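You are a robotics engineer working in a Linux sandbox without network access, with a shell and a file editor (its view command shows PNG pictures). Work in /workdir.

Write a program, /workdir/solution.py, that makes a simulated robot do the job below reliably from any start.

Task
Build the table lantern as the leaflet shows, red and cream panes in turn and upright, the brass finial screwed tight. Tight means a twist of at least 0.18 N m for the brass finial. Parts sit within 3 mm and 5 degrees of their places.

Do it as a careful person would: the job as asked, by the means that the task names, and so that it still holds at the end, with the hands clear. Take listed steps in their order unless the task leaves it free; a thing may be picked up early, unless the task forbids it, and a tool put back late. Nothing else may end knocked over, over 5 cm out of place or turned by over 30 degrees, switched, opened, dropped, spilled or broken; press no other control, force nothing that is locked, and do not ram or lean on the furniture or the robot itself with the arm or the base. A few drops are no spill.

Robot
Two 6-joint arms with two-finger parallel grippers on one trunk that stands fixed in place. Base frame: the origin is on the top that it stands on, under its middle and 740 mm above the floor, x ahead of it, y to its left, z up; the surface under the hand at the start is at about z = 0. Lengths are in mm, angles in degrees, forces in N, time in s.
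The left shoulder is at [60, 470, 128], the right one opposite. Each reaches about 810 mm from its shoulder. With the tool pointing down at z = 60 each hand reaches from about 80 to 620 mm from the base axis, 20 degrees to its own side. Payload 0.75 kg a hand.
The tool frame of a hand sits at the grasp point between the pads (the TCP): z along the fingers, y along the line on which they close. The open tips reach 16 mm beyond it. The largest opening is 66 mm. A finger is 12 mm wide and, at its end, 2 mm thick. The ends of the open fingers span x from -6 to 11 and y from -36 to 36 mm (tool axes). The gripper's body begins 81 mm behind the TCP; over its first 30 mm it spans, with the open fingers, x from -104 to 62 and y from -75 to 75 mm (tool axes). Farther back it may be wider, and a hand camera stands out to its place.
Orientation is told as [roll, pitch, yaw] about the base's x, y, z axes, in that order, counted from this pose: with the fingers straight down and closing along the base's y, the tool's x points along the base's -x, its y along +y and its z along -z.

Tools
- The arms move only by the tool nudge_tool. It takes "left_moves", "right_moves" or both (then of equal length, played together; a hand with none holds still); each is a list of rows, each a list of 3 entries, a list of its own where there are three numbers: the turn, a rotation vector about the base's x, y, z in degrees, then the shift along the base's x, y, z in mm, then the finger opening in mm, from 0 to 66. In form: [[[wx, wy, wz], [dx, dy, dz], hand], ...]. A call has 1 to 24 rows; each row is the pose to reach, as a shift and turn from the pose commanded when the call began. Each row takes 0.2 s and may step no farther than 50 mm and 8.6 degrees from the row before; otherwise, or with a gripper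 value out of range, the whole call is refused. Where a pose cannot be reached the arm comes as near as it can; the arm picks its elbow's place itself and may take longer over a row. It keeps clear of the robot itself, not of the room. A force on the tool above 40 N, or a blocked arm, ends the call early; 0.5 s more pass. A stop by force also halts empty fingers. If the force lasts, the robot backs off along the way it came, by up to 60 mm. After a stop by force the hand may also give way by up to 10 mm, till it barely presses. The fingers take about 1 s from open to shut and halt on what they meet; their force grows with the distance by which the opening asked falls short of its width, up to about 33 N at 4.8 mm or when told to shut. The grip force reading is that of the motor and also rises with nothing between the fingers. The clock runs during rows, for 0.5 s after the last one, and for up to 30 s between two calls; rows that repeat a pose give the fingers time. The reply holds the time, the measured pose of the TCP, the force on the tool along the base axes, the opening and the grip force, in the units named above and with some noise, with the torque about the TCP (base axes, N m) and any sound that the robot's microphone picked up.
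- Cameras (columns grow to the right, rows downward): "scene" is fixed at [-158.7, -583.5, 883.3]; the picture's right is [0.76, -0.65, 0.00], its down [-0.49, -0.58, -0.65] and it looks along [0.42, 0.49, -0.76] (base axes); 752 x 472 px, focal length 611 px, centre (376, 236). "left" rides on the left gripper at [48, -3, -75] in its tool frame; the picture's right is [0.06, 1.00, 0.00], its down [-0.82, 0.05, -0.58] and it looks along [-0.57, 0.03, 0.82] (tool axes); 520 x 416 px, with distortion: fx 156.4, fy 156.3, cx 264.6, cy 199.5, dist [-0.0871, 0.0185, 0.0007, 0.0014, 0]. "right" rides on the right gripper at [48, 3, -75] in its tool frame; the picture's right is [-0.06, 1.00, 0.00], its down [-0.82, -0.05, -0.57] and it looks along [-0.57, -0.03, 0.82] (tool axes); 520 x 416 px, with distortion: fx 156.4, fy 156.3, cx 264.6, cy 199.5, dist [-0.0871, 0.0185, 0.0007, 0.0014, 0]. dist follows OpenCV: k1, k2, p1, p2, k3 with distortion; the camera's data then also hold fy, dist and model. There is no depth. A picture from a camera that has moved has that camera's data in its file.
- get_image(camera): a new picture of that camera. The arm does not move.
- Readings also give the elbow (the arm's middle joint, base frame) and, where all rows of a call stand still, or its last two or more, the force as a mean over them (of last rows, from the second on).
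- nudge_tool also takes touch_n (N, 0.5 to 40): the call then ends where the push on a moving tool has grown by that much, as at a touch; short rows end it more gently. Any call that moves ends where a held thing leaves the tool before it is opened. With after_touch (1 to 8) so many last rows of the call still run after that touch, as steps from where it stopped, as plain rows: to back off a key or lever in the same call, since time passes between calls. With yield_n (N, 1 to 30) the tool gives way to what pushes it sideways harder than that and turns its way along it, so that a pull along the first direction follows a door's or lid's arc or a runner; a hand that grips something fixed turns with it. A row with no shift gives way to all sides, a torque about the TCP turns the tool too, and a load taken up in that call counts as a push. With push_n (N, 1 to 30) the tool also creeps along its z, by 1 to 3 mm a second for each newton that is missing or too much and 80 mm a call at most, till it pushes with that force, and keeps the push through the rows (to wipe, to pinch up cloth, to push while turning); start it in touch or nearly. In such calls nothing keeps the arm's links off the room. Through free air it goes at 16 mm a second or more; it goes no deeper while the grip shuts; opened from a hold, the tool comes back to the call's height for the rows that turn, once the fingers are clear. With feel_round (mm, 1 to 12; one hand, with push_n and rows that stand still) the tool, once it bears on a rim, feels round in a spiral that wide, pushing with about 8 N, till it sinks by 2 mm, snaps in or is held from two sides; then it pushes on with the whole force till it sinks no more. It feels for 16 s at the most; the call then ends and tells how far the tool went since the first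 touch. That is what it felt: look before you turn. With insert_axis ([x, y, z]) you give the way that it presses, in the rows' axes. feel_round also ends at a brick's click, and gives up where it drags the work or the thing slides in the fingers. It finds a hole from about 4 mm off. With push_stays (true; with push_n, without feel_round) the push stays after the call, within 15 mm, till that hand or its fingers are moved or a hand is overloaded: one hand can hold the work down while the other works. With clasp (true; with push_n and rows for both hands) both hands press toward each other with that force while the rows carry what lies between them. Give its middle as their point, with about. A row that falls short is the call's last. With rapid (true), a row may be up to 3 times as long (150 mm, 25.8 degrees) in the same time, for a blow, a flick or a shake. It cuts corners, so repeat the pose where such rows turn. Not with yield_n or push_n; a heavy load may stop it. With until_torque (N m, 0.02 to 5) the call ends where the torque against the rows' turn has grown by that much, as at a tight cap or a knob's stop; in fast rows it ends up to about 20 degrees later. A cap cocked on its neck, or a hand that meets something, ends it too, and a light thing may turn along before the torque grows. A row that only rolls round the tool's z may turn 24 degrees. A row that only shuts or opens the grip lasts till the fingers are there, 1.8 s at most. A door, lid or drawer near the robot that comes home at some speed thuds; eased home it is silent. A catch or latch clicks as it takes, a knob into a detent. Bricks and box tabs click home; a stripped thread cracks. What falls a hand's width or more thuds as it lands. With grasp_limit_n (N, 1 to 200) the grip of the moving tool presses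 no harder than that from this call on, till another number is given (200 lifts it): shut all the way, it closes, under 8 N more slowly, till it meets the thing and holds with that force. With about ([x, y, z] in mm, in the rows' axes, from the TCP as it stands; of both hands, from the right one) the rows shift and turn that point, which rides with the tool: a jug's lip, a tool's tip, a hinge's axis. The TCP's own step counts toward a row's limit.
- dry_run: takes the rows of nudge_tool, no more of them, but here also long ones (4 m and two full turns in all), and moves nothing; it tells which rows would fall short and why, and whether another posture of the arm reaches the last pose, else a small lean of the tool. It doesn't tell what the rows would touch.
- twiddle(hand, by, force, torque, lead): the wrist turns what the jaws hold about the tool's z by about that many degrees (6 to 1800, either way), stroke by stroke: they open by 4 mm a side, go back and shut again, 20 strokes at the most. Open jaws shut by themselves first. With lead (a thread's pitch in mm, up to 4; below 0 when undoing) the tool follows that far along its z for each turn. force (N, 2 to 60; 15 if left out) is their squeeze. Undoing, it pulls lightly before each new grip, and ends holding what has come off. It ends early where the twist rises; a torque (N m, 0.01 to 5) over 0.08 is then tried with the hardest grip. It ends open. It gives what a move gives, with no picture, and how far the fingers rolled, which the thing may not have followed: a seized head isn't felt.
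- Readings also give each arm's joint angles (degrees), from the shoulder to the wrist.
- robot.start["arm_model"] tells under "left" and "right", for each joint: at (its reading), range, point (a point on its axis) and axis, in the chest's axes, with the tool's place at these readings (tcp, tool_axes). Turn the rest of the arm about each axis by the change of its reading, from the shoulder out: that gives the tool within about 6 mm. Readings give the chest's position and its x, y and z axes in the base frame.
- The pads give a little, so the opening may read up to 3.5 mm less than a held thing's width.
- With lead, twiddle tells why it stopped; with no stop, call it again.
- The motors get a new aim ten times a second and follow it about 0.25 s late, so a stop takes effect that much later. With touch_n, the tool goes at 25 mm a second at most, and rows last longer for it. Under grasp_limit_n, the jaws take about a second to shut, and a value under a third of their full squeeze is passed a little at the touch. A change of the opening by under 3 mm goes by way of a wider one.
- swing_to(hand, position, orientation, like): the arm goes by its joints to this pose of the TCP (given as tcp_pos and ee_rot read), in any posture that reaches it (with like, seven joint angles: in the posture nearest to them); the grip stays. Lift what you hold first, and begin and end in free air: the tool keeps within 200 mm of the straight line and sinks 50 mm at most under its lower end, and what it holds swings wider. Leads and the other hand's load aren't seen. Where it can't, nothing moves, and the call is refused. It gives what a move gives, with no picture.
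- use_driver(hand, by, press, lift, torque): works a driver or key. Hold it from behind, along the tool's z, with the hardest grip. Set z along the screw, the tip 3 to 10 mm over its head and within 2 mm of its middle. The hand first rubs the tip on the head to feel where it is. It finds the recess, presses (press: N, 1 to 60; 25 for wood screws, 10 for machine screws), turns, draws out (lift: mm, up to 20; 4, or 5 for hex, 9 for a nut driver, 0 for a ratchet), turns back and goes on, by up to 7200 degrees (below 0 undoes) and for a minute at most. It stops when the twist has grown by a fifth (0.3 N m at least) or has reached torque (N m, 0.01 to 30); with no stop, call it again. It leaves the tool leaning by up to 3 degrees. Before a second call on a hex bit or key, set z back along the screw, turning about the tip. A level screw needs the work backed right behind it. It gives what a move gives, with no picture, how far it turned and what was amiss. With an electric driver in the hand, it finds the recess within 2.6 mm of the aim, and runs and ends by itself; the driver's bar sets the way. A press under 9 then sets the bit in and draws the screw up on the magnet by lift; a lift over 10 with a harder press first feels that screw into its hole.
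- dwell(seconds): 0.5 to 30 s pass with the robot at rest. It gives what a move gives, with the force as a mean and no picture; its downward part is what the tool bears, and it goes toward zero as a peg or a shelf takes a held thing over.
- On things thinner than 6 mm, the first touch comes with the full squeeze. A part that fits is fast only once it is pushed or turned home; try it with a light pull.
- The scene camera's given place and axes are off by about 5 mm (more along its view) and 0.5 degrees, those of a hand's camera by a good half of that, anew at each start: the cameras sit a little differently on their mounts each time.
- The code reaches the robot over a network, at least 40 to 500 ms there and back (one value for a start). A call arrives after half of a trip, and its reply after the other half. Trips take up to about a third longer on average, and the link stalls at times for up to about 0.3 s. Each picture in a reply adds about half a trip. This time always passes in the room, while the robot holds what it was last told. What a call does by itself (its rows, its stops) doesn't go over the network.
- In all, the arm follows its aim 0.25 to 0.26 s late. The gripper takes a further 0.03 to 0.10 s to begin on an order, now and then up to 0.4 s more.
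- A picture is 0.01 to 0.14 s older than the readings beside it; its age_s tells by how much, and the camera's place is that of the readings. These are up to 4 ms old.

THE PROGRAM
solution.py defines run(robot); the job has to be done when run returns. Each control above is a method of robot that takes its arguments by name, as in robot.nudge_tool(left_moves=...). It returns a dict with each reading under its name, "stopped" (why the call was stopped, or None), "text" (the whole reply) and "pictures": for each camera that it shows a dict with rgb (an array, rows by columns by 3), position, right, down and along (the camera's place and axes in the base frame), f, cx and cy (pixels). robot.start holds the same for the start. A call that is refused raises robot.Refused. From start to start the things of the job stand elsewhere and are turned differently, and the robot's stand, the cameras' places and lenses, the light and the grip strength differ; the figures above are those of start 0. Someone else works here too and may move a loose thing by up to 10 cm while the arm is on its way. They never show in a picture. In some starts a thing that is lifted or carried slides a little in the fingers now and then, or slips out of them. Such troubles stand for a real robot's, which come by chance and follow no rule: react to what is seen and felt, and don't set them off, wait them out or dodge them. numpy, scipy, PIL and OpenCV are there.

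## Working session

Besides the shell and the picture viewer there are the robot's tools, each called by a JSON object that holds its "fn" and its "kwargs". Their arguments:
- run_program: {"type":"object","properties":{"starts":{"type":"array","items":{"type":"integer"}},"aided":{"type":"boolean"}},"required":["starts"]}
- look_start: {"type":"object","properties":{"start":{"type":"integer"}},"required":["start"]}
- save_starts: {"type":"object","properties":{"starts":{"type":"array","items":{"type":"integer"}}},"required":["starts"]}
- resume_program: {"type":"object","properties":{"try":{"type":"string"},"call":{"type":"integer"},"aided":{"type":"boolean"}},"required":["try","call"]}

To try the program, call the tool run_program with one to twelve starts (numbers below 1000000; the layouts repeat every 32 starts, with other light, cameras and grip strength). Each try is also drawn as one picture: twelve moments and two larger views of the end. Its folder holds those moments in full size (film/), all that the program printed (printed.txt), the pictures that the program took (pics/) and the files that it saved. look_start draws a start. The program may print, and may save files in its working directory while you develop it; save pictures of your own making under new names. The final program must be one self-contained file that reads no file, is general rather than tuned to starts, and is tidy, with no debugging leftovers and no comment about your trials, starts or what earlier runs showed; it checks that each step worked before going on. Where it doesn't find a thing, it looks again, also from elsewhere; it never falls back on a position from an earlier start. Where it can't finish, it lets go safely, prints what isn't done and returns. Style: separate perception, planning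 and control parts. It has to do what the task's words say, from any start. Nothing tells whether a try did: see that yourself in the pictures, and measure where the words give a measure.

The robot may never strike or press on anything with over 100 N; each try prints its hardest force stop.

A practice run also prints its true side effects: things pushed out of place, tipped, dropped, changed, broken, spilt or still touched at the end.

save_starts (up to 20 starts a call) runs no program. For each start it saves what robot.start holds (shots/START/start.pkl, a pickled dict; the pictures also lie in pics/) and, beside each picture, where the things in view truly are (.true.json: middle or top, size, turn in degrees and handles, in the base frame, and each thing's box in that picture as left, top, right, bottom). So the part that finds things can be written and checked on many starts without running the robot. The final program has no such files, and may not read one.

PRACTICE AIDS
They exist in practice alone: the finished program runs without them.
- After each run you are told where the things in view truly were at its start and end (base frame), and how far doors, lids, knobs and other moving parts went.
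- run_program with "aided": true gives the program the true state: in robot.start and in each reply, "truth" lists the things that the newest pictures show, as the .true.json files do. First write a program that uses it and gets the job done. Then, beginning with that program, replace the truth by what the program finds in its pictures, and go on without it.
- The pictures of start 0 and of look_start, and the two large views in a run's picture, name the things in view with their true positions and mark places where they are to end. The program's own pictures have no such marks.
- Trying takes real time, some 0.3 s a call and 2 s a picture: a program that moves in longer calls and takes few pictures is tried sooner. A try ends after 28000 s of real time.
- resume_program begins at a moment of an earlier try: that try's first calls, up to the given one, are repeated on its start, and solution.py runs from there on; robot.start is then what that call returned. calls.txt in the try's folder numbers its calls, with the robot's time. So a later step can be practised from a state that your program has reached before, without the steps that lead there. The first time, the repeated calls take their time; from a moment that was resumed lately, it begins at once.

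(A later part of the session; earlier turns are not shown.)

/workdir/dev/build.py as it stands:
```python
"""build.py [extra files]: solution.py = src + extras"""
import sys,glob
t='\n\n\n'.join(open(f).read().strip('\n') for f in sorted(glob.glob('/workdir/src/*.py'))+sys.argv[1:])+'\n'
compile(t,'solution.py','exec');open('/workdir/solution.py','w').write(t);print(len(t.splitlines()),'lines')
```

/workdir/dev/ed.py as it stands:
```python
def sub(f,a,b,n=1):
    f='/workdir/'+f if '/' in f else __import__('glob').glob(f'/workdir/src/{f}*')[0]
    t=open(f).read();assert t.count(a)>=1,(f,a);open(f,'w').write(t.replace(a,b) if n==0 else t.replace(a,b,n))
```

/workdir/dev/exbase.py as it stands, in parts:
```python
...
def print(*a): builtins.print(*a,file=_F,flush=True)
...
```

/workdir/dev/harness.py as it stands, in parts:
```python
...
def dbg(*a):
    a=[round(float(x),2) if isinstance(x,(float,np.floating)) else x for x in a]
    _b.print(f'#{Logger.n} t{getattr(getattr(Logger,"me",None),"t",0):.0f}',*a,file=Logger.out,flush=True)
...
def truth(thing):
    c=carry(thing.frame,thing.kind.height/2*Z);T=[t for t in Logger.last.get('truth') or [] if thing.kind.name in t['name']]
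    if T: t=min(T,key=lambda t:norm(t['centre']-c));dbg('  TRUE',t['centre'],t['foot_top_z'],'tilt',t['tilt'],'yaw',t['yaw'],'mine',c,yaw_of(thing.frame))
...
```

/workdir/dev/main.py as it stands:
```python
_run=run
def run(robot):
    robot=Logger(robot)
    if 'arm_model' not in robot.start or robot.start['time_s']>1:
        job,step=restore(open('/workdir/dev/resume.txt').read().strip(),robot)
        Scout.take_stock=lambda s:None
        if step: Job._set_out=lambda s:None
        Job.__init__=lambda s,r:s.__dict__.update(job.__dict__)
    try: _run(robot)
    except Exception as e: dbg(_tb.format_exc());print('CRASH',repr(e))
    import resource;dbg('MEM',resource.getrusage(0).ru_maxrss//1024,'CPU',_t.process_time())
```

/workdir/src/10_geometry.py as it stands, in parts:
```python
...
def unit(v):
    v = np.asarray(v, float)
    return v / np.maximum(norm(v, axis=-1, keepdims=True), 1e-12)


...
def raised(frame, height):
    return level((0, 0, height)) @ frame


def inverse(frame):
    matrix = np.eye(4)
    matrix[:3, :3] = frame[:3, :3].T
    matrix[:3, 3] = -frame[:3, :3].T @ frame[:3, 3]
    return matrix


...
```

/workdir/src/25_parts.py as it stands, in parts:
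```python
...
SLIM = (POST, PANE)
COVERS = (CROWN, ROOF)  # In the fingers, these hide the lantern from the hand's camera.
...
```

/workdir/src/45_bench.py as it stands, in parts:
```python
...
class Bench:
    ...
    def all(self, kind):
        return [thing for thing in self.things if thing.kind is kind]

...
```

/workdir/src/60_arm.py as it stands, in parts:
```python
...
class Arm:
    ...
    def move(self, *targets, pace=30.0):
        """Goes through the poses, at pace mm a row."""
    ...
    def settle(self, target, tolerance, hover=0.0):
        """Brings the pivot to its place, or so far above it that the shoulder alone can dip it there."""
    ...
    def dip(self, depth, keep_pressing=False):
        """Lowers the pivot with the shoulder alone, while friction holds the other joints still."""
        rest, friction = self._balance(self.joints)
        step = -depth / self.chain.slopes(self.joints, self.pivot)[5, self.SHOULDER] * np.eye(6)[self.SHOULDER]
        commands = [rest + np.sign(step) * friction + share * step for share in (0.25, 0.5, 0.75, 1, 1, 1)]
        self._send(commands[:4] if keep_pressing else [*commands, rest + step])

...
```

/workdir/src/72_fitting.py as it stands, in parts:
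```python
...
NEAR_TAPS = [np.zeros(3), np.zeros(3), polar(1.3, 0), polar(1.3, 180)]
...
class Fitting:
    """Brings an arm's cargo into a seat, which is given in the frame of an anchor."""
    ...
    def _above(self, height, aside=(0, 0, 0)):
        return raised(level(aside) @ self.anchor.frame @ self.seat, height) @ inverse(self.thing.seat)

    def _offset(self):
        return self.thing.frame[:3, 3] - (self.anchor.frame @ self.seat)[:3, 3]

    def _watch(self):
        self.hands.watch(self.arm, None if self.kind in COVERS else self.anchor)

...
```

```bash
cd /workdir; cat dev/stats.py; grep -hE "TAP|SEATED" runs/020*/out.txt | awk '{print $3,$4}' | sort | uniq -c; for f in runs/020*/out.txt; do grep -A1 -E "SEATED (pane|post)" $f | grep -v "^--" | paste - - | python -c "
import sys,re
for l in sys.stdin:
    m=re.findall(r'\[([^\]]*)\]',l); s=[float(x) for x in m[0].split()]
    if s[5]>1.8: print('$f'[5:17],l[:170].strip())
"; done | cut -c1-200
```

```text
import re,sys,glob,collections,numpy as np
np.set_printoptions(precision=2,suppress=True,linewidth=200)
S=collections.defaultdict(list)
for f in [f for p in sys.argv[1:] for f in glob.glob(f'/workdir/runs/{p}*/out.txt')]:
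    L=open(f).read().split('\n')
    for i,l in enumerate(L):
        num=lambda s:[float(x) for x in re.findall(r'-?\d+\.?\d*',s)]
        m=re.match(r'#\d+ t\d+ SEATED (\D+) \[(.*?)\]',l)
        if m: v=num(m[2]);S['seated z '+m[1]].append(v[5]);S['seated tilt '+m[1]].append(np.hypot(*v[:2]));S['seated xy '+m[1]].append(np.hypot(*v[3:5]))
        m=re.match(r'#\d+ t\d+ LEFT (\D+) \[',l)
        if m and ' own ' in L[i-1]: S['own '+m[1]].append(num(L[i-1].split(m[1])[1])[0])
        m=re.match(r'#\d+ t\d+ track (\D+) (\d.*)',l)
        if m: S['track '+m[1]].append(num(m[2])[0])
        m=re.match(r'#\d+ t\d+ TAP (\D+) \[.*\[(.*)\]',l)
        if m: S['tap z '+m[1]].append(num(m[2])[5])
        m=re.match(r'#\d+ t\d+ held (\D+) \[(.*?)\].*\[(.*)\]',l)
        if m and m[1] not in('post','pane'): S['held q '+m[1]].append(num(m[2])[0]);S['held move '+m[1]].append(np.abs(num(m[3])).max())
for k in sorted(S): print(f'{k:24}',len(S[k]),np.percentile(S[k],[0,5,50,95,100]))
     10 SEATED candle
     11 SEATED crown
     10 SEATED finial
     77 SEATED pane
     60 SEATED post
     10 SEATED roof
     10 SEATED shade
     10 TAP candle
     12 TAP crown
     10 TAP finial
     76 TAP pane
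     69 TAP post
     13 TAP roof
     10 TAP shade
020_start121 #425 t755 SEATED pane [ 0.49  0.03  0.15 -1.44 -1.37  1.83]	#425 t755   TRUE [200.0, 38.0, 63.0] [11.0, 115.0] tilt 1 yaw -170.0 mine [197.38  37.53  63.16] 10.21
020_start122 #396 t753 SEATED pane [ 0.31 -0.28  0.12 -0.14 -0.05  3.92]	#396 t753   TRUE [297.0, -42.0, 62.0] [10.0, 114.0] tilt 0 yaw -109.0 mine [296.41 -39.03  66.52] 70.52
020_start122 #398 t756 SEATED pane [ 0.22 -0.26  0.1  -0.26 -0.27  3.93]	#398 t756   TRUE [297.0, -42.0, 62.0] [10.0, 114.0] tilt 0 yaw -109.0 mine [296.25 -39.21  66.55] 70.55
020_start122 #419 t805 SEATED pane [ 0.4  -0.36 -0.11 -0.17  0.49  4.29]	#419 t805   TRUE [297.0, -42.0, 62.0] [10.0, 114.0] tilt 0 yaw -109.0 mine [296.54 -38.7   66.79] 70.32
020_start122 #421 t807 SEATED pane [ 0.33 -0.33 -0.05 -0.26  0.42  4.17]	#421 t807   TRUE [297.0, -42.0, 62.0] [10.0, 114.0] tilt 0 yaw -109.0 mine [296.42 -38.7   66.76] 70.36
020_start122 #447 t866 SEATED pane [ 0.4  -0.39  0.04 -0.3  -0.13  4.24]	#447 t866   TRUE [297.0, -43.0, 62.0] [10.0, 114.0] tilt 0 yaw -109.0 mine [296.22 -39.28  66.78] 70.44
020_start122 #449 t868 SEATED pane [ 0.36 -0.38  0.06 -0.3  -0.18  4.26]	#449 t868   TRUE [297.0, -43.0, 62.0] [10.0, 114.0] tilt 0 yaw -109.0 mine [296.32 -39.26  66.86] 70.49
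020_start124 #503 t852 SEATED pane [ 1.46 -0.56  0.12  0.05  1.73  9.55]	#503 t852   TRUE [192.0, 49.0, 62.0] [10.0, 114.0] tilt 0 yaw -170.0 mine [191.54  49.51  71.39] 7.57
020_start124 #505 t855 SEATED pane [ 1.44 -0.68  0.22  0.22  1.72  9.49]	#505 t855   TRUE [192.0, 49.0, 62.0] [10.0, 114.0] tilt 0 yaw -170.0 mine [191.42  49.55  71.28] 7.66
020_start124 #527 t901 SEATED pane [ 1.26 -0.66 -0.16 -0.03  1.79 10.25]	#527 t901   TRUE [192.0, 49.0, 62.0] [10.0, 114.0] tilt 0 yaw -170.0 mine [191.32  50.05  71.28] 7.41
020_start124 #529 t903 SEATED pane [ 1.16 -0.65 -0.05  0.22  1.45  9.36]	#529 t903   TRUE [192.0, 49.0, 62.0] [10.0, 114.0] tilt 0 yaw -170.0 mine [191.48  49.6   71.31] 7.46
020_start127 #333 t656 SEATED pane [ 0.72 -0.31 -0.15  0.25  0.54  6.32]	#333 t656   TRUE [157.0, -19.0, 62.0] [10.0, 114.0] tilt 0 yaw -61.0 mine [156.15 -18.72  68.27] 118.83
020_start127 #335 t658 SEATED pane [ 0.58 -0.26 -0.11  0.    0.14  6.36]	#335 t658   TRUE [157.0, -19.0, 62.0] [10.0, 114.0] tilt 1 yaw -61.0 mine [155.65 -18.94  68.37] 118.83
020_start127 #442 t872 SEATED pane [ 0.16 -0.29  0.05 -0.23  0.49  2.5 ]	#442 t872   TRUE [262.0, 41.0, 62.0] [10.0, 114.0] tilt 0 yaw -61.0 mine [261.91  41.49  64.84] 119.23
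020_start127 #444 t875 SEATED pane [ 0.15 -0.36  0.02 -0.07  0.74  2.46]	#444 t875   TRUE [262.0, 42.0, 62.0] [10.0, 114.0] tilt 0 yaw -61.0 mine [261.97  41.69  64.81] 119.18
020_start127 #472 t940 SEATED pane [ 0.38 -0.13  0.13 -0.11  1.2   3.63]	#472 t940   TRUE [263.0, 42.0, 62.0] [10.0, 114.0] tilt 0 yaw -61.0 mine [262.66  41.47  66.09] 119.1
020_start128 #422 t838 SEATED pane [ 0.95 -0.58 -0.01  0.69  2.06  8.93]	#422 t838   TRUE [229.0, 29.0, 62.0] [10.0, 114.0] tilt 0 yaw -169.0 mine [237.85  29.47  70.63] 9.96
020_start128 #424 t841 SEATED pane [ 0.8  -0.53 -0.03  0.59  1.78 10.5 ]	#424 t841   TRUE [229.0, 29.0, 63.0] [11.0, 115.0] tilt 0 yaw -169.0 mine [237.92  28.94  71.84] 9.94
```

```bash
cd /workdir; cat > /tmp/a.py <<'E'
import re,glob,numpy as np
for k in('post','pane'):
  v=[]
  for f in sorted(glob.glob('runs/01[6-9]*/out.txt')+glob.glob('runs/020*/out.txt')):
    L=open(f).read().split('\n')
    for i,l in enumerate(L):
        if 'TAP '+k in l and 'TRUE' in L[i+1]:
            z=float(re.findall(r'\[([^\]]*)\]',l)[-1].split()[5]); ft=eval(re.findall(r'\[[^\]]*\]',L[i+1])[1])
            v.append((z,ft[0]-10,f[5:17],l.split()[0]))
  on=[x for x in v if x[1]>=13]; inn=[x for x in v if x[1]<13]
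  print(k,'on deck',len(on),np.round(sorted(x[0] for x in on),1))
  print(k,'in',len(inn),'err',np.round(np.percentile([x[0]-x[1] for x in inn],[0,5,50,90,95,100]),1), [(round(x[0],1),x[1],x[2],x[3]) for x in inn if x[0]-x[1]>3 or x[0]>11.7])
E
python /tmp/a.py; grep -nE "ADD pane|TAP pane|SEATED pane|fingers|TROUBLE|GRASP pane" runs/020_start124/out.txt | cut -c1-150 | tail -32
```

```text
post on deck 41 [ 7.1  9.6  9.8 10.  12.8 13.3 13.4 13.4 13.4 13.4 13.4 13.4 13.5 13.6
 13.6 13.8 13.8 13.8 13.8 13.8 13.9 14.  14.  14.  14.  14.1 14.1 14.1
 14.1 14.2 14.2 14.2 14.2 14.2 14.2 14.2 14.3 14.7 14.8 14.8 14.8]
post in 182 err [-1.7 -1.   0.2  4.4 12.2 12.4] [(10.7, 4.0, '019_start113', '#201'), (10.9, 3.0, '019_start113', '#227'), (12.4, 0.0, '019_start113', '#251'), (12.3, 0.0, '019_start113', '#256'), (12.4, 0.0, '019_start113', '#260'), (12.3, 0.0, '019_start113', '#270'), (12.3, 0.0, '019_start113', '#280'), (12.4, 0.0, '019_start113', '#290'), (12.3, 0.0, '019_start113', '#300'), (12.3, 0.0, '019_start113', '#310'), (12.3, 0.0, '019_start113', '#320'), (10.9, -1.0, '019_start113', '#339'), (9.9, 4.0, '019_start115', '#187'), (8.6, 2.0, '019_start115', '#212'), (10.9, 4.0, '019_start115', '#238'), (11.0, 7.0, '019_start115', '#261'), (9.6, 6.0, '019_start118', '#186'), (7.9, 1.0, '019_start118', '#211'), (8.7, 3.0, '019_start118', '#235'), (10.2, -2.0, '019_start118', '#260'), (9.5, 5.0, '019_start118', '#285'), (11.7, 12.0, '020_start126', '#145')]
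pane on deck 14 [10.1 10.4 11.4 11.5 11.6 11.8 11.9 12.1 12.2 12.4 12.6 13.3 14.  14.4]
pane in 163 err [-3.5 -1.4 -0.2  1.3  4.3  9.6] [(12.2, 12.0, '016_start104', '#329'), (9.0, 6.0, '019_start110', '#394'), (7.5, 2.0, '019_start114', '#394'), (11.8, 12.0, '020_start117', '#369'), (12.1, 12.0, '020_start117', '#443'), (12.0, 12.0, '020_start120', '#377'), (9.2, 5.0, '020_start122', '#393'), (8.9, 4.0, '020_start122', '#416'), (8.3, 4.0, '020_start122', '#444'), (8.6, 3.0, '020_start122', '#473'), (11.9, 12.0, '020_start124', '#441'), (9.4, 0.0, '020_start124', '#500'), (10.1, 1.0, '020_start124', '#524'), (12.3, 12.0, '020_start125', '#402'), (9.2, 3.0, '020_start127', '#330'), (7.5, 3.0, '020_start127', '#469'), (10.6, 1.0, '020_start128', '#419')]
471:#355 t610 TAP pane [0. 0.] [ 0.53  0.41 17.58] [-0.57  0.23 -0.07 -0.3  -1.26  9.42]
476:#357 t612 SEATED pane [ 0.09 -0.1  -0.05  0.43  0.05 -0.04]
483:#361 t616 ADD pane [ 245.05 -156.7 ] [156.92 -46.77] right 1.46 0.0
491:#367 t627 GRASP pane [-0.01 -0.19  0.1  -0.1  -0.09  0.46] width 4.0
510:#380 t648 TAP pane [0. 0.] [ 0.11  0.86 17.74] [-0.64  0.18  0.19 -0.09 -0.24  9.28]
515:#382 t651 SEATED pane [ 0.08 -0.03 -0.16  0.24  0.88  0.16]
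522:#386 t655 ADD pane [ 232.88 -242.28] [149.05  11.53] right 1.51 0.0
532:#394 t669 GRASP pane [-0.04 -0.07 -0.11 -0.26  0.34  0.25] width 4.0
536:#401 t685 fingers 0.33 [ 0.    0.03 -0.   -1.53  0.    1.29]
557:#415 t712 TAP pane [0. 0.] [ 0.16  0.03 16.74] [-0.98  0.05 -0.05 -0.35 -1.57 10.1 ]
562:#417 t715 SEATED pane [-0.06 -0.04 -0.12 -0.02 -0.98 -0.47]
569:#421 t719 ADD pane [ 281.12 -217.42] [210.81 -72.8 ] right 1.52 0.0
577:#428 t731 GRASP pane [ 0.1  -0.09 -0.22 -0.75  0.24  0.24] width 4.0
595:#441 t754 TAP pane [0. 0.] [ 0.37  1.32 18.75] [-0.26 -0.12  0.18  0.03 -0.18 11.92]
602:#445 t759 TAP pane [0. 0.] [ 0.67  0.51 17.16] [-0.48 -0.34  0.22 -0.08 -0.96 10.92]
607:#447 t762 SEATED pane [ 0.02 -0.29 -0.17 -0.14 -0.41  0.3 ]
614:#451 t766 ADD pane [ 189.13 -267.46] [253.61  25.49] right 1.82 10.0
622:#458 t778 GRASP pane [-0.26 -0.07  0.3  -0.53  0.09  0.52] width 4.0
640:#471 t799 TAP pane [0. 0.] [ 0.15  0.58 17.13] [-1.02  0.27 -0.11 -1.45 -0.69  9.49]
645:#473 t802 SEATED pane [ 0.32  0.04 -0.1  -0.36 -0.62 -0.38]
652:#477 t806 ADD pane [ 156.24 -209.73] [194.38  49.5 ] right 1.81 10.0
660:#483 t818 GRASP pane [-0.17 -0.07  0.17  0.59  0.56  0.91] width 4.0
682:#500 t848 TAP pane [0. 0.] [-0.04  0.45 16.69] [-0.67  0.16 -0.08 -0.96 -1.73  9.4 ]
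687:#503 t852 SEATED pane [ 1.46 -0.56  0.12  0.05  1.73  9.55]
692:#505 t855 SEATED pane [ 1.44 -0.68  0.22  0.22  1.72  9.49]
696:#511 t871 fingers 0.3 [-0.    0.03 -0.   -1.05 -0.09  0.69]
717:#524 t896 TAP pane [0. 0.] [ 0.43  0.48 17.97] [-0.23  0.33  0.2  -0.49 -1.19 10.07]
722:#527 t901 SEATED pane [ 1.26 -0.66 -0.16 -0.03  1.79 10.25]
727:#529 t903 SEATED pane [ 1.16 -0.65 -0.05  0.22  1.45  9.36]
731:#535 t920 fingers 0.31 [-0.    0.03  0.    0.96  0.   -1.25]
755:#552 t952 TAP pane [0. 0.] [-0.9  -0.35 15.23] [ 0.07  0.07  0.05 -2.57 -0.98 11.06]
760:#554 t954 SEATED pane [ 0.24 -0.12 -0.14 -3.29 -0.23 -0.46]
```

```bash
cd /workdir; cat > /tmp/e.py <<'E'
from ed import sub
sub('72_','''        self.slack = 2.2  # How far from the height of its seat the part may seem to rest.
''','')
sub('72_','''    def _approach(self, overview):
''','''    def _sound(self, lane):
        """Feels how far a slim part has slid in the fingers, by lowering it onto the flat beside its seat."""
        entry = self.kind.entry
        aside = 11 * unit(lane if lane.any() else (self.anchor.frame @ self.seat)[:3, 1])
        self.arm.move(self._above(entry + 14, aside), pace=6)
        self.arm.settle(self._above(entry, aside), 1.5, hover=14)
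        for _ in range(5):
            before = self._offset()[2]
            self.arm.dip(7)
            if self._offset()[2] > before - 3.5:
                break
        self._watch()
        dbg('SOUND', self.kind.name, self._offset() - entry * Z); truth(self.thing)  #DBG
        self.thing.seat = inverse(self.arm.tool) @ raised(self.thing.frame, entry - self._offset()[2])
        self.arm.dip(-8)
        self.arm.move(self._above(entry + 18, lane), pace=6)

    def _approach(self, overview, again):
''')
sub('72_','''self._above(entry + 18, lane), pace=16)
            self._watch()
''','''self._above(entry + 18, lane), pace=16)
            self._watch()
            if again:
                self._sound(lane)
''')
sub('72_','''        """Tells if the part has come to rest at the height of its seat."""''','''        """Tells if the part has come to rest in its seat. A slim one that has slid in the fingers seems higher."""''')
sub('72_','''< self.slack:
                return self._offset()[2] > -2.5 or self.kind not in COVERS
        return False''','''< 2.2:
                return self._offset()[2] > -2.5 or self.kind not in COVERS
        return self.kind in SLIM and self._offset()[2] < self.kind.entry - 5''')
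sub('72_','''            self._approach(overview)
''','''            self._approach(overview, taps is not NEAR_TAPS)
''')
sub('72_','''                self.slack = 4.0
''','')
E
cd dev; PYTHONPATH=. python /tmp/e.py; cd ..; cat > dev/force.py <<'E'
_ph=Fitting._push_home;_done=set()
def _ph2(s):
    r=_ph(s)
    if s.kind in SLIM and s.kind not in _done and len([t for t in s.hands.bench.all(s.kind) if t.holder is s.anchor])==4:
        _done.add(s.kind);return False
    return r
Fitting._push_home=_ph2
E
python dev/build.py dev/harness.py dev/force.py dev/main.py; du -sh runs; df -h . | tail -1
```

```text
2098 lines
2.7G	runs
/dev/vda        252G  4.3G   77G   6% /
```

{"fn": "run_program", "kwargs": {"starts": [123,129,130,131,132,133,134,135,136,137], "aided": true}}

```text
start 123: the program ran to its end; ended at 1164 s after 651 calls; force stops 0; side effects: none; picture: runs/021_start123/film.png
truly, at the start (base frame, mm): battery candle middle [417.0, 312.0, 28.0], turned 164.0 degrees; amber shade middle [229.0, -231.0, 33.0], turned 137.0 degrees; lantern post middle [206.0, 418.0, 63.0], turned 109.0 degrees; red pane middle [133.0, -64.0, 58.0], turned -61.0 degrees; lantern post middle [221.0, 375.0, 63.0], turned 109.0 degrees; cream pane middle [167.0, -125.0, 58.0], turned -61.0 degrees; lantern post middle [235.0, 333.0, 63.0], turned 109.0 degrees; red pane middle [178.0, -38.0, 58.0], turned -61.0 degrees; lantern post middle [254.0, 434.0, 63.0], turned 109.0 degrees; cream pane middle [213.0, -99.0, 58.0], turned -61.0 degrees; lantern post middle [268.0, 392.0, 63.0], turned 109.0 degrees; red pane middle [224.0, -13.0, 58.0], turned -61.0 degrees; lantern post middle [283.0, 349.0, 63.0], turned 109.0 degrees; cream pane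 middle [258.0, -74.0, 58.0], turned -61.0 degrees; crown frame middle [456.0, 500.0, 29.0], turned -151.0 degrees; green roof middle [484.0, -65.0, 21.0], turned -92.0 degrees
truly, at the end (base frame, mm): lantern post middle [366.0, 135.0, 67.0], turned 56.0 degrees; red pane middle [274.0, 118.0, 62.0], turned -30.0 degrees; lantern post middle [245.0, 135.0, 67.0], turned 116.0 degrees; cream pane middle [244.0, 170.0, 62.0], turned -90.0 degrees; lantern post middle [305.0, 100.0, 67.0], turned 11.0 degrees; lantern post middle [245.0, 205.0, 67.0], turned 75.0 degrees; cream pane middle [334.0, 119.0, 62.0], turned 30.0 degrees; green roof middle [305.0, 170.0, 141.0], turned -90.0 degrees; brass finial middle [305.0, 170.0, 181.0], turned -89.0 degrees; post rack middle [242.0, 385.0, 10.0], turned -72.0 degrees; lantern base middle [305.0, 170.0, 16.0], turned -90.0 degrees
The lantern is built.

start 129: the program ran to its end; ended at 1488 s after 693 calls; force stops 0; side effects: none; picture: runs/021_start129/film.png
truly, at the start (base frame, mm): battery candle middle [454.0, 95.0, 28.0], turned -85.0 degrees; amber shade middle [330.0, -23.0, 33.0], turned 74.0 degrees; lantern post middle [172.0, 368.0, 63.0], turned 62.0 degrees; red pane middle [225.0, -141.0, 58.0], turned -101.0 degrees; lantern post middle [151.0, 328.0, 63.0], turned 62.0 degrees; cream pane middle [211.0, -210.0, 58.0], turned -101.0 degrees; lantern post middle [130.0, 289.0, 63.0], turned 62.0 degrees; red pane middle [276.0, -152.0, 58.0], turned -101.0 degrees; lantern post middle [216.0, 345.0, 63.0], turned 62.0 degrees; cream pane middle [262.0, -220.0, 58.0], turned -101.0 degrees; lantern post middle [195.0, 305.0, 63.0], turned 62.0 degrees; red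 pane middle [327.0, -162.0, 58.0], turned -101.0 degrees; lantern post middle [174.0, 265.0, 63.0], turned 62.0 degrees; cream pane middle [313.0, -231.0, 58.0], turned -101.0 degrees; crown frame middle [450.0, 479.0, 29.0], turned 55.0 degrees; green roof middle [489.0, -88.0, 21.0], turned -89.0 degrees
truly, at the end (base frame, mm): lantern post middle [188.0, -49.0, 67.0], turned 17.0 degrees; lantern post middle [134.0, -4.0, 67.0], turned 60.0 degrees; lantern post middle [266.0, 45.0, 67.0], turned 108.0 degrees; red pane middle [260.0, 10.0, 62.0], turned -100.0 degrees; lantern post middle [254.0, -25.0, 67.0], turned 42.0 degrees; cream pane middle [220.0, -34.0, 62.0], turned -160.0 degrees; red pane middle [161.0, -26.0, 62.0], turned -40.0 degrees; green roof middle [200.0, 20.0, 141.0], turned -39.0 degrees; brass finial middle [200.0, 20.0, 181.0], turned 80.0 degrees; post rack middle [171.0, 320.0, 10.0], turned -118.0 degrees; pane rack middle [269.0, -186.0, 10.0], turned -101.0 degrees
The lantern is built.

start 130: the program ran to its end; ended at 1264 s after 706 calls; force stops 0; side effects: none; picture: runs/021_start130/film.png
truly, at the start (base frame, mm): battery candle middle [224.0, 326.0, 28.0], turned -5.0 degrees; amber shade middle [134.0, 97.0, 33.0], turned -86.0 degrees; lantern post middle [307.0, 452.0, 63.0], turned 89.0 degrees; red pane middle [210.0, -159.0, 58.0], turned -60.0 degrees; lantern post middle [307.0, 407.0, 63.0], turned 89.0 degrees; cream pane middle [245.0, -220.0, 58.0], turned -60.0 degrees; lantern post middle [306.0, 362.0, 63.0], turned 89.0 degrees; red pane middle [256.0, -133.0, 58.0], turned -60.0 degrees; lantern post middle [357.0, 451.0, 63.0], turned 89.0 degrees; cream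 pane middle [290.0, -194.0, 58.0], turned -60.0 degrees; lantern post middle [357.0, 406.0, 63.0], turned 89.0 degrees; red pane middle [301.0, -108.0, 58.0], turned -60.0 degrees; lantern post middle [356.0, 361.0, 63.0], turned 89.0 degrees; cream pane middle [336.0, -168.0, 58.0], turned -60.0 degrees; crown frame middle [513.0, 451.0, 29.0], turned 5.0 degrees; green roof middle [475.0, -40.0, 21.0], turned -90.0 degrees
truly, at the end (base frame, mm): lantern post middle [232.0, -53.0, 67.0], turned 1.0 degrees; red pane middle [250.0, -23.0, 62.0], turned -121.0 degrees; lantern post middle [128.0, 9.0, 67.0], turned 70.0 degrees; cream pane middle [197.0, -52.0, 62.0], turned 179.0 degrees; red pane middle [145.0, -21.0, 62.0], turned -61.0 degrees; lantern post middle [162.0, -52.0, 67.0], turned -16.0 degrees; lantern post middle [268.0, 7.0, 67.0], turned 101.0 degrees; green roof middle [198.0, 9.0, 141.0], turned -61.0 degrees; brass finial middle [197.0, 8.0, 181.0], turned -31.0 degrees; post rack middle [329.0, 407.0, 10.0], turned -91.0 degrees; pane rack middle [273.0, -164.0, 10.0], turned -60.0 degrees
The lantern is built.

start 131: the program ran to its end; ended at 1572 s after 715 calls; force stops 0; side effects: none; picture: runs/021_start131/film.png
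truly, at the start (base frame, mm): battery candle middle [486.0, 48.0, 28.0], turned -15.0 degrees; amber shade middle [491.0, -38.0, 33.0], turned 126.0 degrees; lantern post middle [181.0, 356.0, 63.0], turned 68.0 degrees; red pane middle [156.0, -151.0, 58.0], turned -92.0 degrees; lantern post middle [164.0, 314.0, 63.0], turned 68.0 degrees; cream pane middle [153.0, -221.0, 58.0], turned -92.0 degrees; lantern post middle [146.0, 273.0, 63.0], turned 68.0 degrees; red pane middle [208.0, -153.0, 58.0], turned -92.0 degrees; lantern post middle [227.0, 337.0, 63.0], turned 68.0 degrees; cream pane middle [205.0, -223.0, 58.0], turned -92.0 degrees; lantern post middle [210.0, 295.0, 63.0], turned 68.0 degrees; red pane middle [260.0, -155.0, 58.0], turned -92.0 degrees; lantern post middle [193.0, 253.0, 63.0], turned 68.0 degrees; cream pane middle [257.0, -225.0, 58.0], turned -92.0 degrees; crown frame middle [476.0, 269.0, 29.0], turned -98.0 degrees; green roof middle [437.0, -209.0, 21.0], turned -100.0 degrees
truly, at the end (base frame, mm): battery candle middle [205.0, -10.0, 52.0], turned -35.0 degrees; amber shade middle [205.0, -9.0, 57.0], turned 120.0 degrees; lantern post middle [249.0, -64.0, 67.0], turned 21.0 degrees; lantern post middle [274.0, 1.0, 67.0], turned 121.0 degrees; cream pane middle [252.0, 29.0, 62.0], turned -50.0 degrees; lantern post middle [161.0, 45.0, 67.0], turned 87.0 degrees; red pane middle [259.0, -31.0, 62.0], turned -111.0 degrees; lantern post middle [180.0, -75.0, 67.0], turned 3.0 degrees; cream pane middle [214.0, -69.0, 62.0], turned -171.0 degrees; lantern post middle [136.0, -21.0, 67.0], turned 51.0 degrees; red pane middle [158.0, -48.0, 62.0], turned -51.0 degrees; lantern post middle [230.0, 56.0, 67.0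], turned 40.0 degrees; cream pane middle [148.0, 12.0, 62.0], turned -111.0 degrees; crown frame middle [205.0, -10.0, 144.0], turned -111.0 degrees; green roof middle [205.0, -10.0, 141.0], turned -52.0 degrees; brass finial middle [205.0, -10.0, 181.0], turned 10.0 degrees
The lantern is built.

start 132: the program ran to its end; ended at 1251 s after 679 calls; force stops 0; side effects: none; picture: runs/021_start132/film.png
truly, at the start (base frame, mm): battery candle middle [457.0, 178.0, 28.0], turned -143.0 degrees; amber shade middle [144.0, 277.0, 33.0], turned 148.0 degrees; lantern post middle [249.0, 491.0, 63.0], turned 72.0 degrees; red pane middle [196.0, -166.0, 58.0], turned -104.0 degrees; lantern post middle [236.0, 448.0, 63.0], turned 73.0 degrees; cream pane middle [179.0, -234.0, 58.0], turned -104.0 degrees; lantern post middle [222.0, 406.0, 63.0], turned 72.0 degrees; red pane middle [246.0, -178.0, 58.0], turned -104.0 degrees; lantern post middle [297.0, 476.0, 63.0], turned 72.0 degrees; cream pane middle [230.0, -246.0, 58.0], turned -104.0 degrees; lantern post middle [283.0, 433.0, 63.0], turned 72.0 degrees; red pane middle [297.0, -191.0, 58.0], turned -104.0 degrees; lantern post middle [269.0, 390.0, 63.0], turned 72.0 degrees; cream pane middle [280.0, -259.0, 58.0], turned -104.0 degrees; crown frame middle [470.0, 523.0, 29.0], turned -85.0 degrees; green roof middle [475.0, -123.0, 21.0], turned -89.0 degrees
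truly, at the end (base frame, mm): lantern post middle [141.0, -19.0, 67.0], turned -60.0 degrees; lantern post middle [256.0, -59.0, 67.0], turned -4.0 degrees; red pane middle [265.0, -26.0, 62.0], turned -110.0 degrees; lantern post middle [279.0, 7.0, 67.0], turned -16.0 degrees; lantern post middle [187.0, -72.0, 67.0], turned 4.0 degrees; red pane middle [165.0, -44.0, 62.0], turned -50.0 degrees; cream pane middle [220.0, -64.0, 62.0], turned -170.0 degrees; green roof middle [210.0, -6.0, 141.0], turned -109.0 degrees; brass finial middle [210.0, -6.0, 181.0], turned 150.0 degrees; post rack middle [256.0, 442.0, 10.0], turned -108.0 degrees; pane rack middle [236.0, -214.0, 10.0], turned -104.0 degrees
The lantern is built.

start 133: the program ran to its end; ended at 1562 s after 789 calls; force stops 1, the hardest at 40 N; side effects: none; picture: runs/021_start133/film.png
truly, at the start (base frame, mm): battery candle middle [69.0, 210.0, 28.0], turned -117.0 degrees; amber shade middle [66.0, -312.0, 33.0], turned -10.0 degrees; lantern post middle [240.0, 318.0, 63.0], turned 92.0 degrees; red pane middle [138.0, -167.0, 58.0], turned -93.0 degrees; lantern post middle [242.0, 273.0, 63.0], turned 92.0 degrees; cream pane middle [134.0, -237.0, 58.0], turned -93.0 degrees; lantern post middle [244.0, 228.0, 63.0], turned 92.0 degrees; red pane middle [190.0, -170.0, 58.0], turned -93.0 degrees; lantern post middle [290.0, 320.0, 63.0], turned 92.0 degrees; cream pane middle [186.0, -240.0, 58.0], turned -93.0 degrees; lantern post middle [292.0, 275.0, 63.0], turned 92.0 degrees; red pane middle [242.0, -172.0, 58.0], turned -93.0 degrees; lantern post middle [294.0, 230.0, 63.0], turned 92.0 degrees; cream pane middle [238.0, -242.0, 58.0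], turned -93.0 degrees; crown frame middle [435.0, 225.0, 29.0], turned 162.0 degrees; green roof middle [435.0, -224.0, 21.0], turned -76.0 degrees
truly, at the end (base frame, mm): battery candle middle [222.0, -19.0, 52.0], turned -92.0 degrees; amber shade middle [222.0, -19.0, 57.0], turned 0.0 degrees; lantern post middle [268.0, -73.0, 67.0], turned -28.0 degrees; red pane middle [280.0, -39.0, 62.0], turned -110.0 degrees; lantern post middle [154.0, -32.0, 67.0], turned 105.0 degrees; cream pane middle [269.0, 20.0, 62.0], turned -49.0 degrees; lantern post middle [291.0, -7.0, 67.0], turned 174.0 degrees; red pane middle [176.0, -59.0, 62.0], turned -49.0 degrees; lantern post middle [199.0, -86.0, 67.0], turned 11.0 degrees; cream pane middle [168.0, 0.0, 62.0], turned -109.0 degrees; lantern post middle [177.0, 34.0, 67.0], turned 59.0 degrees; red pane middle [212.0, 38.0, 62.0], turned -169.0 degrees; lantern post middle [246.0, 46.0, 67.0], turned 13.0 degrees; cream pane middle [233.0, -77.0, 62.0], turned -169.0 degrees; crown frame middle [222.0, -20.0, 144.0], turned 131.0 degrees; green roof middle [222.0, -20.0, 141.0], turned -49.0 degrees
The lantern is built.

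start 134: the program ran to its end; ended at 1523 s after 786 calls; force stops 1, the hardest at 43 N; side effects: none; picture: runs/021_start134/film.png
truly, at the start (base frame, mm): battery candle middle [319.0, -154.0, 28.0], turned 154.0 degrees; amber shade middle [41.0, -245.0, 33.0], turned 98.0 degrees; lantern post middle [129.0, 331.0, 63.0], turned 69.0 degrees; red pane middle [144.0, -147.0, 58.0], turned -95.0 degrees; lantern post middle [113.0, 289.0, 63.0], turned 69.0 degrees; cream pane middle [138.0, -217.0, 58.0], turned -95.0 degrees; lantern post middle [97.0, 247.0, 63.0], turned 69.0 degrees; red pane middle [196.0, -152.0, 58.0], turned -95.0 degrees; lantern post middle [176.0, 314.0, 63.0], turned 69.0 degrees; cream pane middle [190.0, -222.0, 58.0], turned -95.0 degrees; lantern post middle [160.0, 271.0, 63.0], turned 69.0 degrees; red pane middle [247.0, -156.0, 58.0], turned -95.0 degrees; lantern post middle [144.0, 229.0, 63.0], turned 69.0 degrees; cream pane middle [241.0, -226.0, 58.0], turned -95.0 degrees; crown frame middle [442.0, 288.0, 29.0], turned -15.0 degrees; green roof middle [475.0, -190.0, 21.0], turned -90.0 degrees
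truly, at the end (base frame, mm): battery candle middle [211.0, 9.0, 52.0], turned 47.0 degrees; amber shade middle [211.0, 10.0, 57.0], turned -174.0 degrees; lantern post middle [245.0, -52.0, 67.0], turned 75.0 degrees; red pane middle [264.0, 38.0, 62.0], turned -62.0 degrees; lantern post middle [175.0, -51.0, 67.0], turned 55.0 degrees; lantern post middle [178.0, 71.0, 67.0], turned 120.0 degrees; red pane middle [209.0, -50.0, 62.0], turned 179.0 degrees; lantern post middle [281.0, 8.0, 67.0], turned 57.0 degrees; cream pane middle [158.0, -20.0, 62.0], turned -61.0 degrees; lantern post middle [141.0, 11.0, 67.0], turned 39.0 degrees; red pane middle [161.0, 40.0, 62.0], turned -121.0 degrees; lantern post middle [247.0, 69.0, 67.0], turned 85.0 degrees; cream pane middle [263.0, -23.0, 62.0], turned -121.0 degrees; crown frame middle [211.0, 9.0, 144.0], turned -61.0 degrees; green roof middle [211.0, 9.0, 141.0], turned -62.0 degrees; brass finial middle [211.0, 9.0, 181.0], turned -25.0 degrees
The lantern is built.

start 135: the program ran to its end; ended at 1577 s after 893 calls; force stops 0; side effects: none; picture: runs/021_start135/film.png
truly, at the start (base frame, mm): battery candle middle [90.0, 50.0, 28.0], turned 1.0 degrees; amber shade middle [423.0, 5.0, 33.0], turned 14.0 degrees; lantern post middle [159.0, 334.0, 63.0], turned 109.0 degrees; red pane middle [142.0, -204.0, 58.0], turned -63.0 degrees; lantern post middle [174.0, 291.0, 63.0], turned 109.0 degrees; cream pane middle [175.0, -267.0, 58.0], turned -63.0 degrees; lantern post middle [189.0, 249.0, 63.0], turned 109.0 degrees; red pane middle [188.0, -180.0, 58.0], turned -63.0 degrees; lantern post middle [206.0, 350.0, 63.0], turned 109.0 degrees; cream pane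 middle [221.0, -243.0, 58.0], turned -63.0 degrees; lantern post middle [221.0, 308.0, 63.0], turned 109.0 degrees; red pane middle [235.0, -156.0, 58.0], turned -63.0 degrees; lantern post middle [236.0, 265.0, 63.0], turned 109.0 degrees; cream pane middle [267.0, -219.0, 58.0], turned -63.0 degrees; crown frame middle [405.0, 289.0, 29.0], turned -125.0 degrees; green roof middle [430.0, -156.0, 21.0], turned -87.0 degrees
truly, at the end (base frame, mm): lantern post middle [246.0, -50.0, 67.0], turned 86.0 degrees; cream pane middle [262.0, -19.0, 62.0], turned -120.0 degrees; lantern post middle [141.0, 11.0, 67.0], turned 131.0 degrees; red pane middle [211.0, -50.0, 62.0], turned 180.0 degrees; lantern post middle [281.0, 10.0, 67.0], turned 86.0 degrees; lantern post middle [177.0, 72.0, 67.0], turned 131.0 degrees; red pane middle [159.0, 41.0, 62.0], turned -120.0 degrees; lantern post middle [247.0, 71.0, 67.0], turned 41.0 degrees; cream pane middle [211.0, 71.0, 62.0], turned 180.0 degrees; green roof middle [212.0, 11.0, 141.0], turned 179.0 degrees; brass finial middle [212.0, 11.0, 181.0], turned -9.0 degrees; post rack middle [196.0, 301.0, 10.0], turned -71.0 degrees; pane rack middle [204.0, -212.0, 10.0], turned -63.0 degrees
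The lantern is built.

start 136: the program ran to its end; ended at 1274 s after 730 calls; force stops 0; side effects: none; picture: runs/021_start136/film.png
truly, at the start (base frame, mm): battery candle middle [263.0, 486.0, 28.0], turned -63.0 degrees; amber shade middle [405.0, 124.0, 33.0], turned -89.0 degrees; lantern post middle [230.0, 392.0, 63.0], turned 95.0 degrees; red pane middle [74.0, -92.0, 58.0], turned -81.0 degrees; lantern post middle [234.0, 347.0, 63.0], turned 95.0 degrees; cream pane middle [85.0, -161.0, 58.0], turned -81.0 degrees; lantern post middle [238.0, 302.0, 63.0], turned 95.0 degrees; red pane middle [126.0, -84.0, 58.0], turned -81.0 degrees; lantern post middle [280.0, 396.0, 63.0], turned 95.0 degrees; cream pane middle [136.0, -153.0, 58.0], turned -81.0 degrees; lantern post middle [284.0, 351.0, 63.0], turned 95.0 degrees; red pane middle [177.0, -76.0, 58.0], turned -81.0 degrees; lantern post middle [288.0, 306.0, 63.0], turned 95.0 degrees; cream pane middle [188.0, -145.0, 58.0], turned -81.0 degrees; crown frame middle [444.0, 301.0, 29.0], turned 177.0 degrees; green roof middle [442.0, -57.0, 21.0], turned -90.0 degrees
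truly, at the end (base frame, mm): lantern post middle [145.0, 27.0, 67.0], turned 28.0 degrees; lantern post middle [214.0, 14.0, 67.0], turned 46.0 degrees; lantern post middle [123.0, 93.0, 67.0], turned 97.0 degrees; red pane middle [180.0, 20.0, 62.0], turned 169.0 degrees; cream pane middle [134.0, 60.0, 62.0], turned -71.0 degrees; green roof middle [191.0, 80.0, 141.0], turned -72.0 degrees; brass finial middle [191.0, 80.0, 181.0], turned -172.0 degrees; post rack middle [256.0, 351.0, 10.0], turned -86.0 degrees; pane rack middle [131.0, -119.0, 10.0], turned -81.0 degrees; lantern base middle [191.0, 80.0, 16.0], turned -71.0 degrees
The lantern is built.

start 137: the program ran to its end; ended at 1254 s after 685 calls; force stops 0; side effects: none; picture: runs/021_start137/film.png
truly, at the start (base frame, mm): battery candle middle [231.0, 219.0, 28.0], turned 128.0 degrees; amber shade middle [83.0, -259.0, 33.0], turned -112.0 degrees; lantern post middle [113.0, 315.0, 63.0], turned 63.0 degrees; red pane middle [199.0, -136.0, 58.0], turned -89.0 degrees; lantern post middle [93.0, 275.0, 63.0], turned 63.0 degrees; cream pane middle [201.0, -206.0, 58.0], turned -89.0 degrees; lantern post middle [73.0, 235.0, 63.0], turned 63.0 degrees; red pane middle [251.0, -134.0, 58.0], turned -89.0 degrees; lantern post middle [158.0, 293.0, 63.0], turned 63.0 degrees; cream pane middle [253.0, -204.0, 58.0], turned -89.0 degrees; lantern post middle [137.0, 253.0, 63.0], turned 63.0 degrees; red pane middle [303.0, -133.0, 58.0], turned -89.0 degrees; lantern post middle [117.0, 212.0, 63.0], turned 63.0 degrees; cream pane middle [305.0, -203.0, 58.0], turned -89.0 degrees; crown frame middle [393.0, 346.0, 29.0], turned 65.0 degrees; green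 roof middle [474.0, -282.0, 21.0], turned 26.0 degrees
truly, at the end (base frame, mm): lantern post middle [243.0, -51.0, 67.0], turned 78.0 degrees; red pane middle [208.0, -51.0, 62.0], turned 180.0 degrees; cream pane middle [258.0, -20.0, 62.0], turned -120.0 degrees; lantern post middle [278.0, 10.0, 67.0], turned 80.0 degrees; green roof middle [209.0, 10.0, 141.0], turned 60.0 degrees; brass finial middle [208.0, 10.0, 181.0], turned -70.0 degrees; post rack middle [115.0, 265.0, 10.0], turned -117.0 degrees; pane rack middle [252.0, -170.0, 10.0], turned -89.0 degrees
The lantern is built.
```

```bash
cd /workdir; grep -E "TROUBLE|STOPPED|TEXT|FOUND AGAIN|TIGHTEN|SOUND" runs/021*/out.txt | grep -v "torque against\|twist" | sed 's/runs.021_start//; s/.out.txt//' | cut -c1-210
```

```text
123:#235 t442 SOUND post [-9.63 -4.99 -0.61]
123:#421 t763 SOUND pane [ 4.75 11.4  -2.07]
123:#629 t1130 STOPPED stopped in row 6 (left hand): the torque grew by the amount asked; the commanded pose is now the measured one
123:#643 t1151 TIGHTEN [0.   0.14 0.15 0.26 0.33] 24.6
129:#268 t590 SOUND post [-4.6  10.59 -0.65]
129:#464 t992 SOUND pane [  2.44 -10.44   1.51]
129:#670 t1444 STOPPED stopped in row 6 (left hand): the torque grew by the amount asked; the commanded pose is now the measured one
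129:#685 t1471 TIGHTEN [0.   0.13 0.21 0.26 0.28] 25.2
130:#278 t507 SOUND post [-10.68   1.78  -0.92]
130:#474 t854 SOUND pane [-7.72 -3.4   1.55]
130:#678 t1224 STOPPED stopped in row 7 (left hand): the torque grew by the amount asked; the commanded pose is now the measured one
130:#696 t1250 TIGHTEN [0.   0.16 0.13 0.13 0.04 0.14 0.25 0.27] 24.6
131:#289 t659 SOUND post [-1.22 10.16 -0.99]
131:#474 t1054 SOUND pane [-11.08  -7.21  -1.83]
131:#692 t1525 STOPPED stopped in row 4 (right hand): the torque grew by the amount asked; the commanded pose is now the measured one
131:#705 t1548 TIGHTEN [0.   0.13 0.18 0.35] 24.6
132:#247 t464 SOUND post [-0.08 10.86 -2.33]
132:#437 t804 SOUND pane [-7.48 -5.62 -1.05]
132:#547 t1000 TROUBLE the finial is not where it was
132:#558 t1026 FOUND AGAIN finial [129.33 273.9 ]
132:#653 t1212 STOPPED stopped in row 6 (left hand): the torque grew by the amount asked; the commanded pose is now the measured one
132:#671 t1238 TIGHTEN [0.   0.03 0.01 0.21 0.17 0.09 0.11 0.22 0.32] 24.6
133:#57 t141 STOPPED stopped in row 10 (right hand): the held thing left the tool; the commanded pose is now the measured one
133:#57 t141 TROUBLE the right arm stopped short: stopped in row 10 (right hand): the held thing left the tool; the commanded pose is now the measured one
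133:#73 t179 FOUND AGAIN base [301.47  17.87]
133:#84 t200 STOPPED stopped in row 3 (right hand): the force on the tool passed its limit at 40 N (the readings are from after the stop); the commanded pose is now the measured one
133:#84 t200 TROUBLE the right arm stopped short: stopped in row 3 (right hand): the force on the tool passed its limit at 40 N (the readings are from after the stop); the commanded pose is now the measured one
133:#104 t233 STOPPED stopped in row 1 (right hand): the held thing left the tool; the commanded pose is now the measured one
133:#104 t233 TROUBLE the right arm stopped short: stopped in row 1 (right hand): the held thing left the tool; the commanded pose is now the measured one
133:#121 t272 FOUND AGAIN base [221.02 -21.29]
133:#330 t682 SOUND post [-2.69 12.31 -1.23]
133:#527 t1061 SOUND pane [-7.82 -8.56 -0.75]
133:#763 t1516 STOPPED stopped in row 5 (right hand): the torque grew by the amount asked; the commanded pose is now the measured one
133:#780 t1543 TIGHTEN [0.   0.05 0.06 0.13 0.12 0.17 0.28 0.3 ] 24.4
134:#143 t310 STOPPED stopped in row 13 (right hand): the held thing left the tool; the commanded pose is now the measured one
134:#143 t310 TROUBLE the right arm stopped short: stopped in row 13 (right hand): the held thing left the tool; the commanded pose is now the measured one
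134:#160 t347 FOUND AGAIN shade [  68.88 -175.04]
134:#336 t677 SOUND post [-8.35 -0.2   0.18]
134:#521 t1019 SOUND pane [-9.57 -3.73 -0.13]
134:#544 t1061 STOPPED stopped in row 8 (right hand): the force on the tool passed its limit at 43 N (the readings are from after the stop); the commanded pose is now the measured one
134:#544 t1061 TROUBLE the right arm stopped short: stopped in row 8 (right hand): the force on the tool passed its limit at 43 N (the readings are from after the stop); the commanded pose is now the measured o
134:#763 t1480 STOPPED stopped in row 7 (right hand): the torque grew by the amount asked; the commanded pose is now the measured one
134:#777 t1503 TIGHTEN [0.   0.13 0.2  0.24 0.28] 24.6
135:#242 t438 SOUND post [-11.28  -1.23  -1.37]
135:#463 t819 SOUND pane [-8.51 -5.93 -1.16]
135:#525 t930 STOPPED stopped in row 8 (left hand): the held thing left the tool; the commanded pose is now the measured one
135:#525 t930 TROUBLE the left arm stopped short: stopped in row 8 (left hand): the held thing left the tool; the commanded pose is now the measured one
135:#538 t951 FOUND AGAIN crown frame [405.49 290.37]
135:#586 t1032 STOPPED stopped in row 2 (right hand): the held thing left the tool; the commanded pose is now the measured one
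135:#586 t1032 TROUBLE the right arm stopped short: stopped in row 2 (right hand): the held thing left the tool; the commanded pose is now the measured one
135:#604 t1068 FOUND AGAIN roof [333.9  -84.99]
135:#855 t1521 STOPPED stopped in row 7 (left hand): the torque grew by the amount asked; the commanded pose is now the measured one
135:#882 t1560 TIGHTEN [0.   0.11 0.12 0.15 0.13 0.15 0.18 0.22 0.17 0.16 0.26 0.28] 24.6
136:#276 t491 SOUND post [-10.74   0.11  -0.89]
136:#484 t848 SOUND pane [11.18  5.03  0.4 ]
136:#703 t1234 STOPPED stopped in row 7 (left hand): the torque grew by the amount asked; the commanded pose is now the measured one
136:#720 t1259 TIGHTEN [0.   0.08 0.09 0.19 0.27 0.3 ] 24.4
137:#257 t485 SOUND post [-9.68  0.85 -0.28]
137:#450 t832 SOUND pane [-10.19  -4.63   0.65]
137:#654 t1209 STOPPED stopped in row 5 (left hand): the torque grew by the amount asked; the commanded pose is now the measured one
137:#675 t1238 TIGHTEN [0.   0.1  0.17 0.16 0.2  0.16 0.08 0.16 0.19 0.22 0.27 0.28] 24.4
```

```bash
cd /workdir; awk -F'[# ]' '$2>=48 && $2<=122' runs/021_start133/out.txt | grep -vE "examine|  spot|settle" | cut -c1-190 | head -80
```

```text
#48 t111 cal 0.8 [311.6   23.46   0.47]
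#48 t111 waists [ 1.23 -0.44]
#48 t111 leaflet 3.91
#48 t111 redness [0.14 0.22 0.22 0.82 0.79 0.91]
#48 t111 CHECKPOINT 0
#48 t111 SHIFT base [220. -20.] right 0.88 0.0
#50 t125 went left [299.9 446.5 240. ] [-0.08  0.12  0.05 -1.3  -0.24  0.28]
#52 t133 went right [303.12  23.2   68.  ] [-0.16  0.01  0.28 -1.47  0.05 -3.57]
#53 t133 track base 0.78 274 [ 0.05  0.05 -1.32 -0.17 -1.04  0.38]
#55 t136 track base 0.79 256 [ 0.04  0.01  0.02 -0.13 -0.12 -0.04]
#56 t139 GRASP base [-0.02 -0.08 -0.07 -0.38 -0.32  0.35] width 43.9
#57 t141 STOPPED stopped in row 10 (right hand): the held thing left the tool; the commanded pose is now the measured one
#57 t141 TROUBLE the right arm stopped short: stopped in row 10 (right hand): the held thing left the tool; the commanded pose is now the measured one
#63 t155 went right [ 299.9 -446.5  240. ] [ 0.12  0.16  0.2  -0.68 -1.42 -0.27]
#65 t161 went left [250.  50. 250.] [ 0.43  0.03 -0.03 -0.66 -0.11 -0.8 ]
#67 t165 went left [400. 130. 250.] [ 0.36  0.   -0.04  0.18  0.29 -1.2 ]
#69 t170 went left [299.9 446.5 240. ] [ 0.02  0.21  0.24 -0.4   0.15 -1.11]
#70 t175 went right [ 400. -130.  250.] [-0.02 -0.03 -0.14  0.42  0.55  0.14]
#72 t179 went right [250. -50. 250.] [ 0.51 -0.13 -0.2  -0.49 -0.57  4.14]
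#73 t179 FOUND AGAIN base [301.47  17.87]
#73 t179 SHIFT base [220. -20.] right 0.83 0.0
#74 t184 went right [301.54  22.37  68.  ] [-0.52  0.26 -0.06  0.72 -1.51 -4.14]
#75 t184 track base 0.81 270 [ 0.04  0.05  0.05  0.09 -1.64  0.48]
#77 t188 track base 0.78 256 [ 0.04 -0.04  0.    0.15 -0.17 -0.08]
#81 t196 GRASP base [ 0.06 -0.39  0.04 -0.72 -0.2  -0.57] width 43.9
#83 t199 held base [0.79 0.8  0.8  0.79 0.8 ] 227 [ 0.1  -0.03  0.07  0.05 -0.1  -0.04]
#84 t200 STOPPED stopped in row 3 (right hand): the force on the tool passed its limit at 40 N (the readings are from after the stop); the commanded pose is now the measured one
#84 t200 TROUBLE the right arm stopped short: stopped in row 3 (right hand): the force on the tool passed its limit at 40 N (the readings are from after the stop); the commanded pose is now 
#87 t207 went right [301.68  19.9   59.9 ] [-0.59  0.27  0.05 -1.02 -0.25 -5.39]
#88 t207 held base [0.58 0.79 0.79 0.79 0.79] 229 [ 0.76 -2.64  0.23 -0.08 -0.18  0.52]
#90 t212 stood [0.03 0.07 0.04 0.49 1.19 0.77]
#94 t217 track base 0.81 273 [ 0.04  0.04 -0.06 -0.29  0.12  0.43]
#94 t217 SHIFT base [220. -20.] right 0.82 0.0
#95 t220 went right [302.02  21.84  68.44] [ 0.24  0.02  0.02 -0.17  0.12 -0.05]
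#96 t220 track base 0.79 274 [ 0.01 -0.    0.02  0.14 -0.3  -0.25]
#98 t223 track base 0.78 254 [ 0.05  0.02  0.01 -0.09 -0.1   0.08]
#99 t226 GRASP base [-0.08 -0.18  0.03  0.11  0.69  0.3 ] width 43.9
#101 t228 held base [0.79 0.8  0.8  0.8  0.8 ] 228 [ 0.11 -0.24  0.03 -0.56 -0.11  0.07]
#102 t231 went right [221.31 -16.12  60.85] [ -1.62   0.5   -0.25   0.65  -1.78 -15.1 ]
#103 t231 held base [0.08 0.1  0.29 0.29 0.2 ] 248 [-0.11 -3.14 -0.02  1.78  0.08 12.55]
#104 t233 STOPPED stopped in row 1 (right hand): the held thing left the tool; the commanded pose is now the measured one
#104 t233 TROUBLE the right arm stopped short: stopped in row 1 (right hand): the held thing left the tool; the commanded pose is now the measured one
#110 t246 went right [ 299.9 -446.5  240. ] [-0.19 -0.27  0.1   1.08 -0.44  0.84]
#112 t253 went left [250.  50. 250.] [ 0.41 -0.27  0.26  0.15 -0.11 -2.06]
#115 t259 went left [299.9 446.5 240. ] [ 0.02  0.31  0.14 -1.3   0.06 -0.92]
#116 t264 went right [ 110. -200.  250.] [ 0.19  0.08 -0.03 -0.6   0.32  0.24]
#118 t269 went right [ 400. -130.  250.] [-0.02 -0.22 -0.14  2.01 -0.95  0.84]
#120 t272 went right [250. -50. 250.] [ 0.11 -0.04 -0.19 -0.98 -1.78  2.08]
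#121 t272 FOUND AGAIN base [221.02 -21.29]
#121 t272 CHECKPOINT 1
#121 t272 ADD candle [ 68.21 211.5 ] [221.02 -21.29] left 0.88 0.0
```

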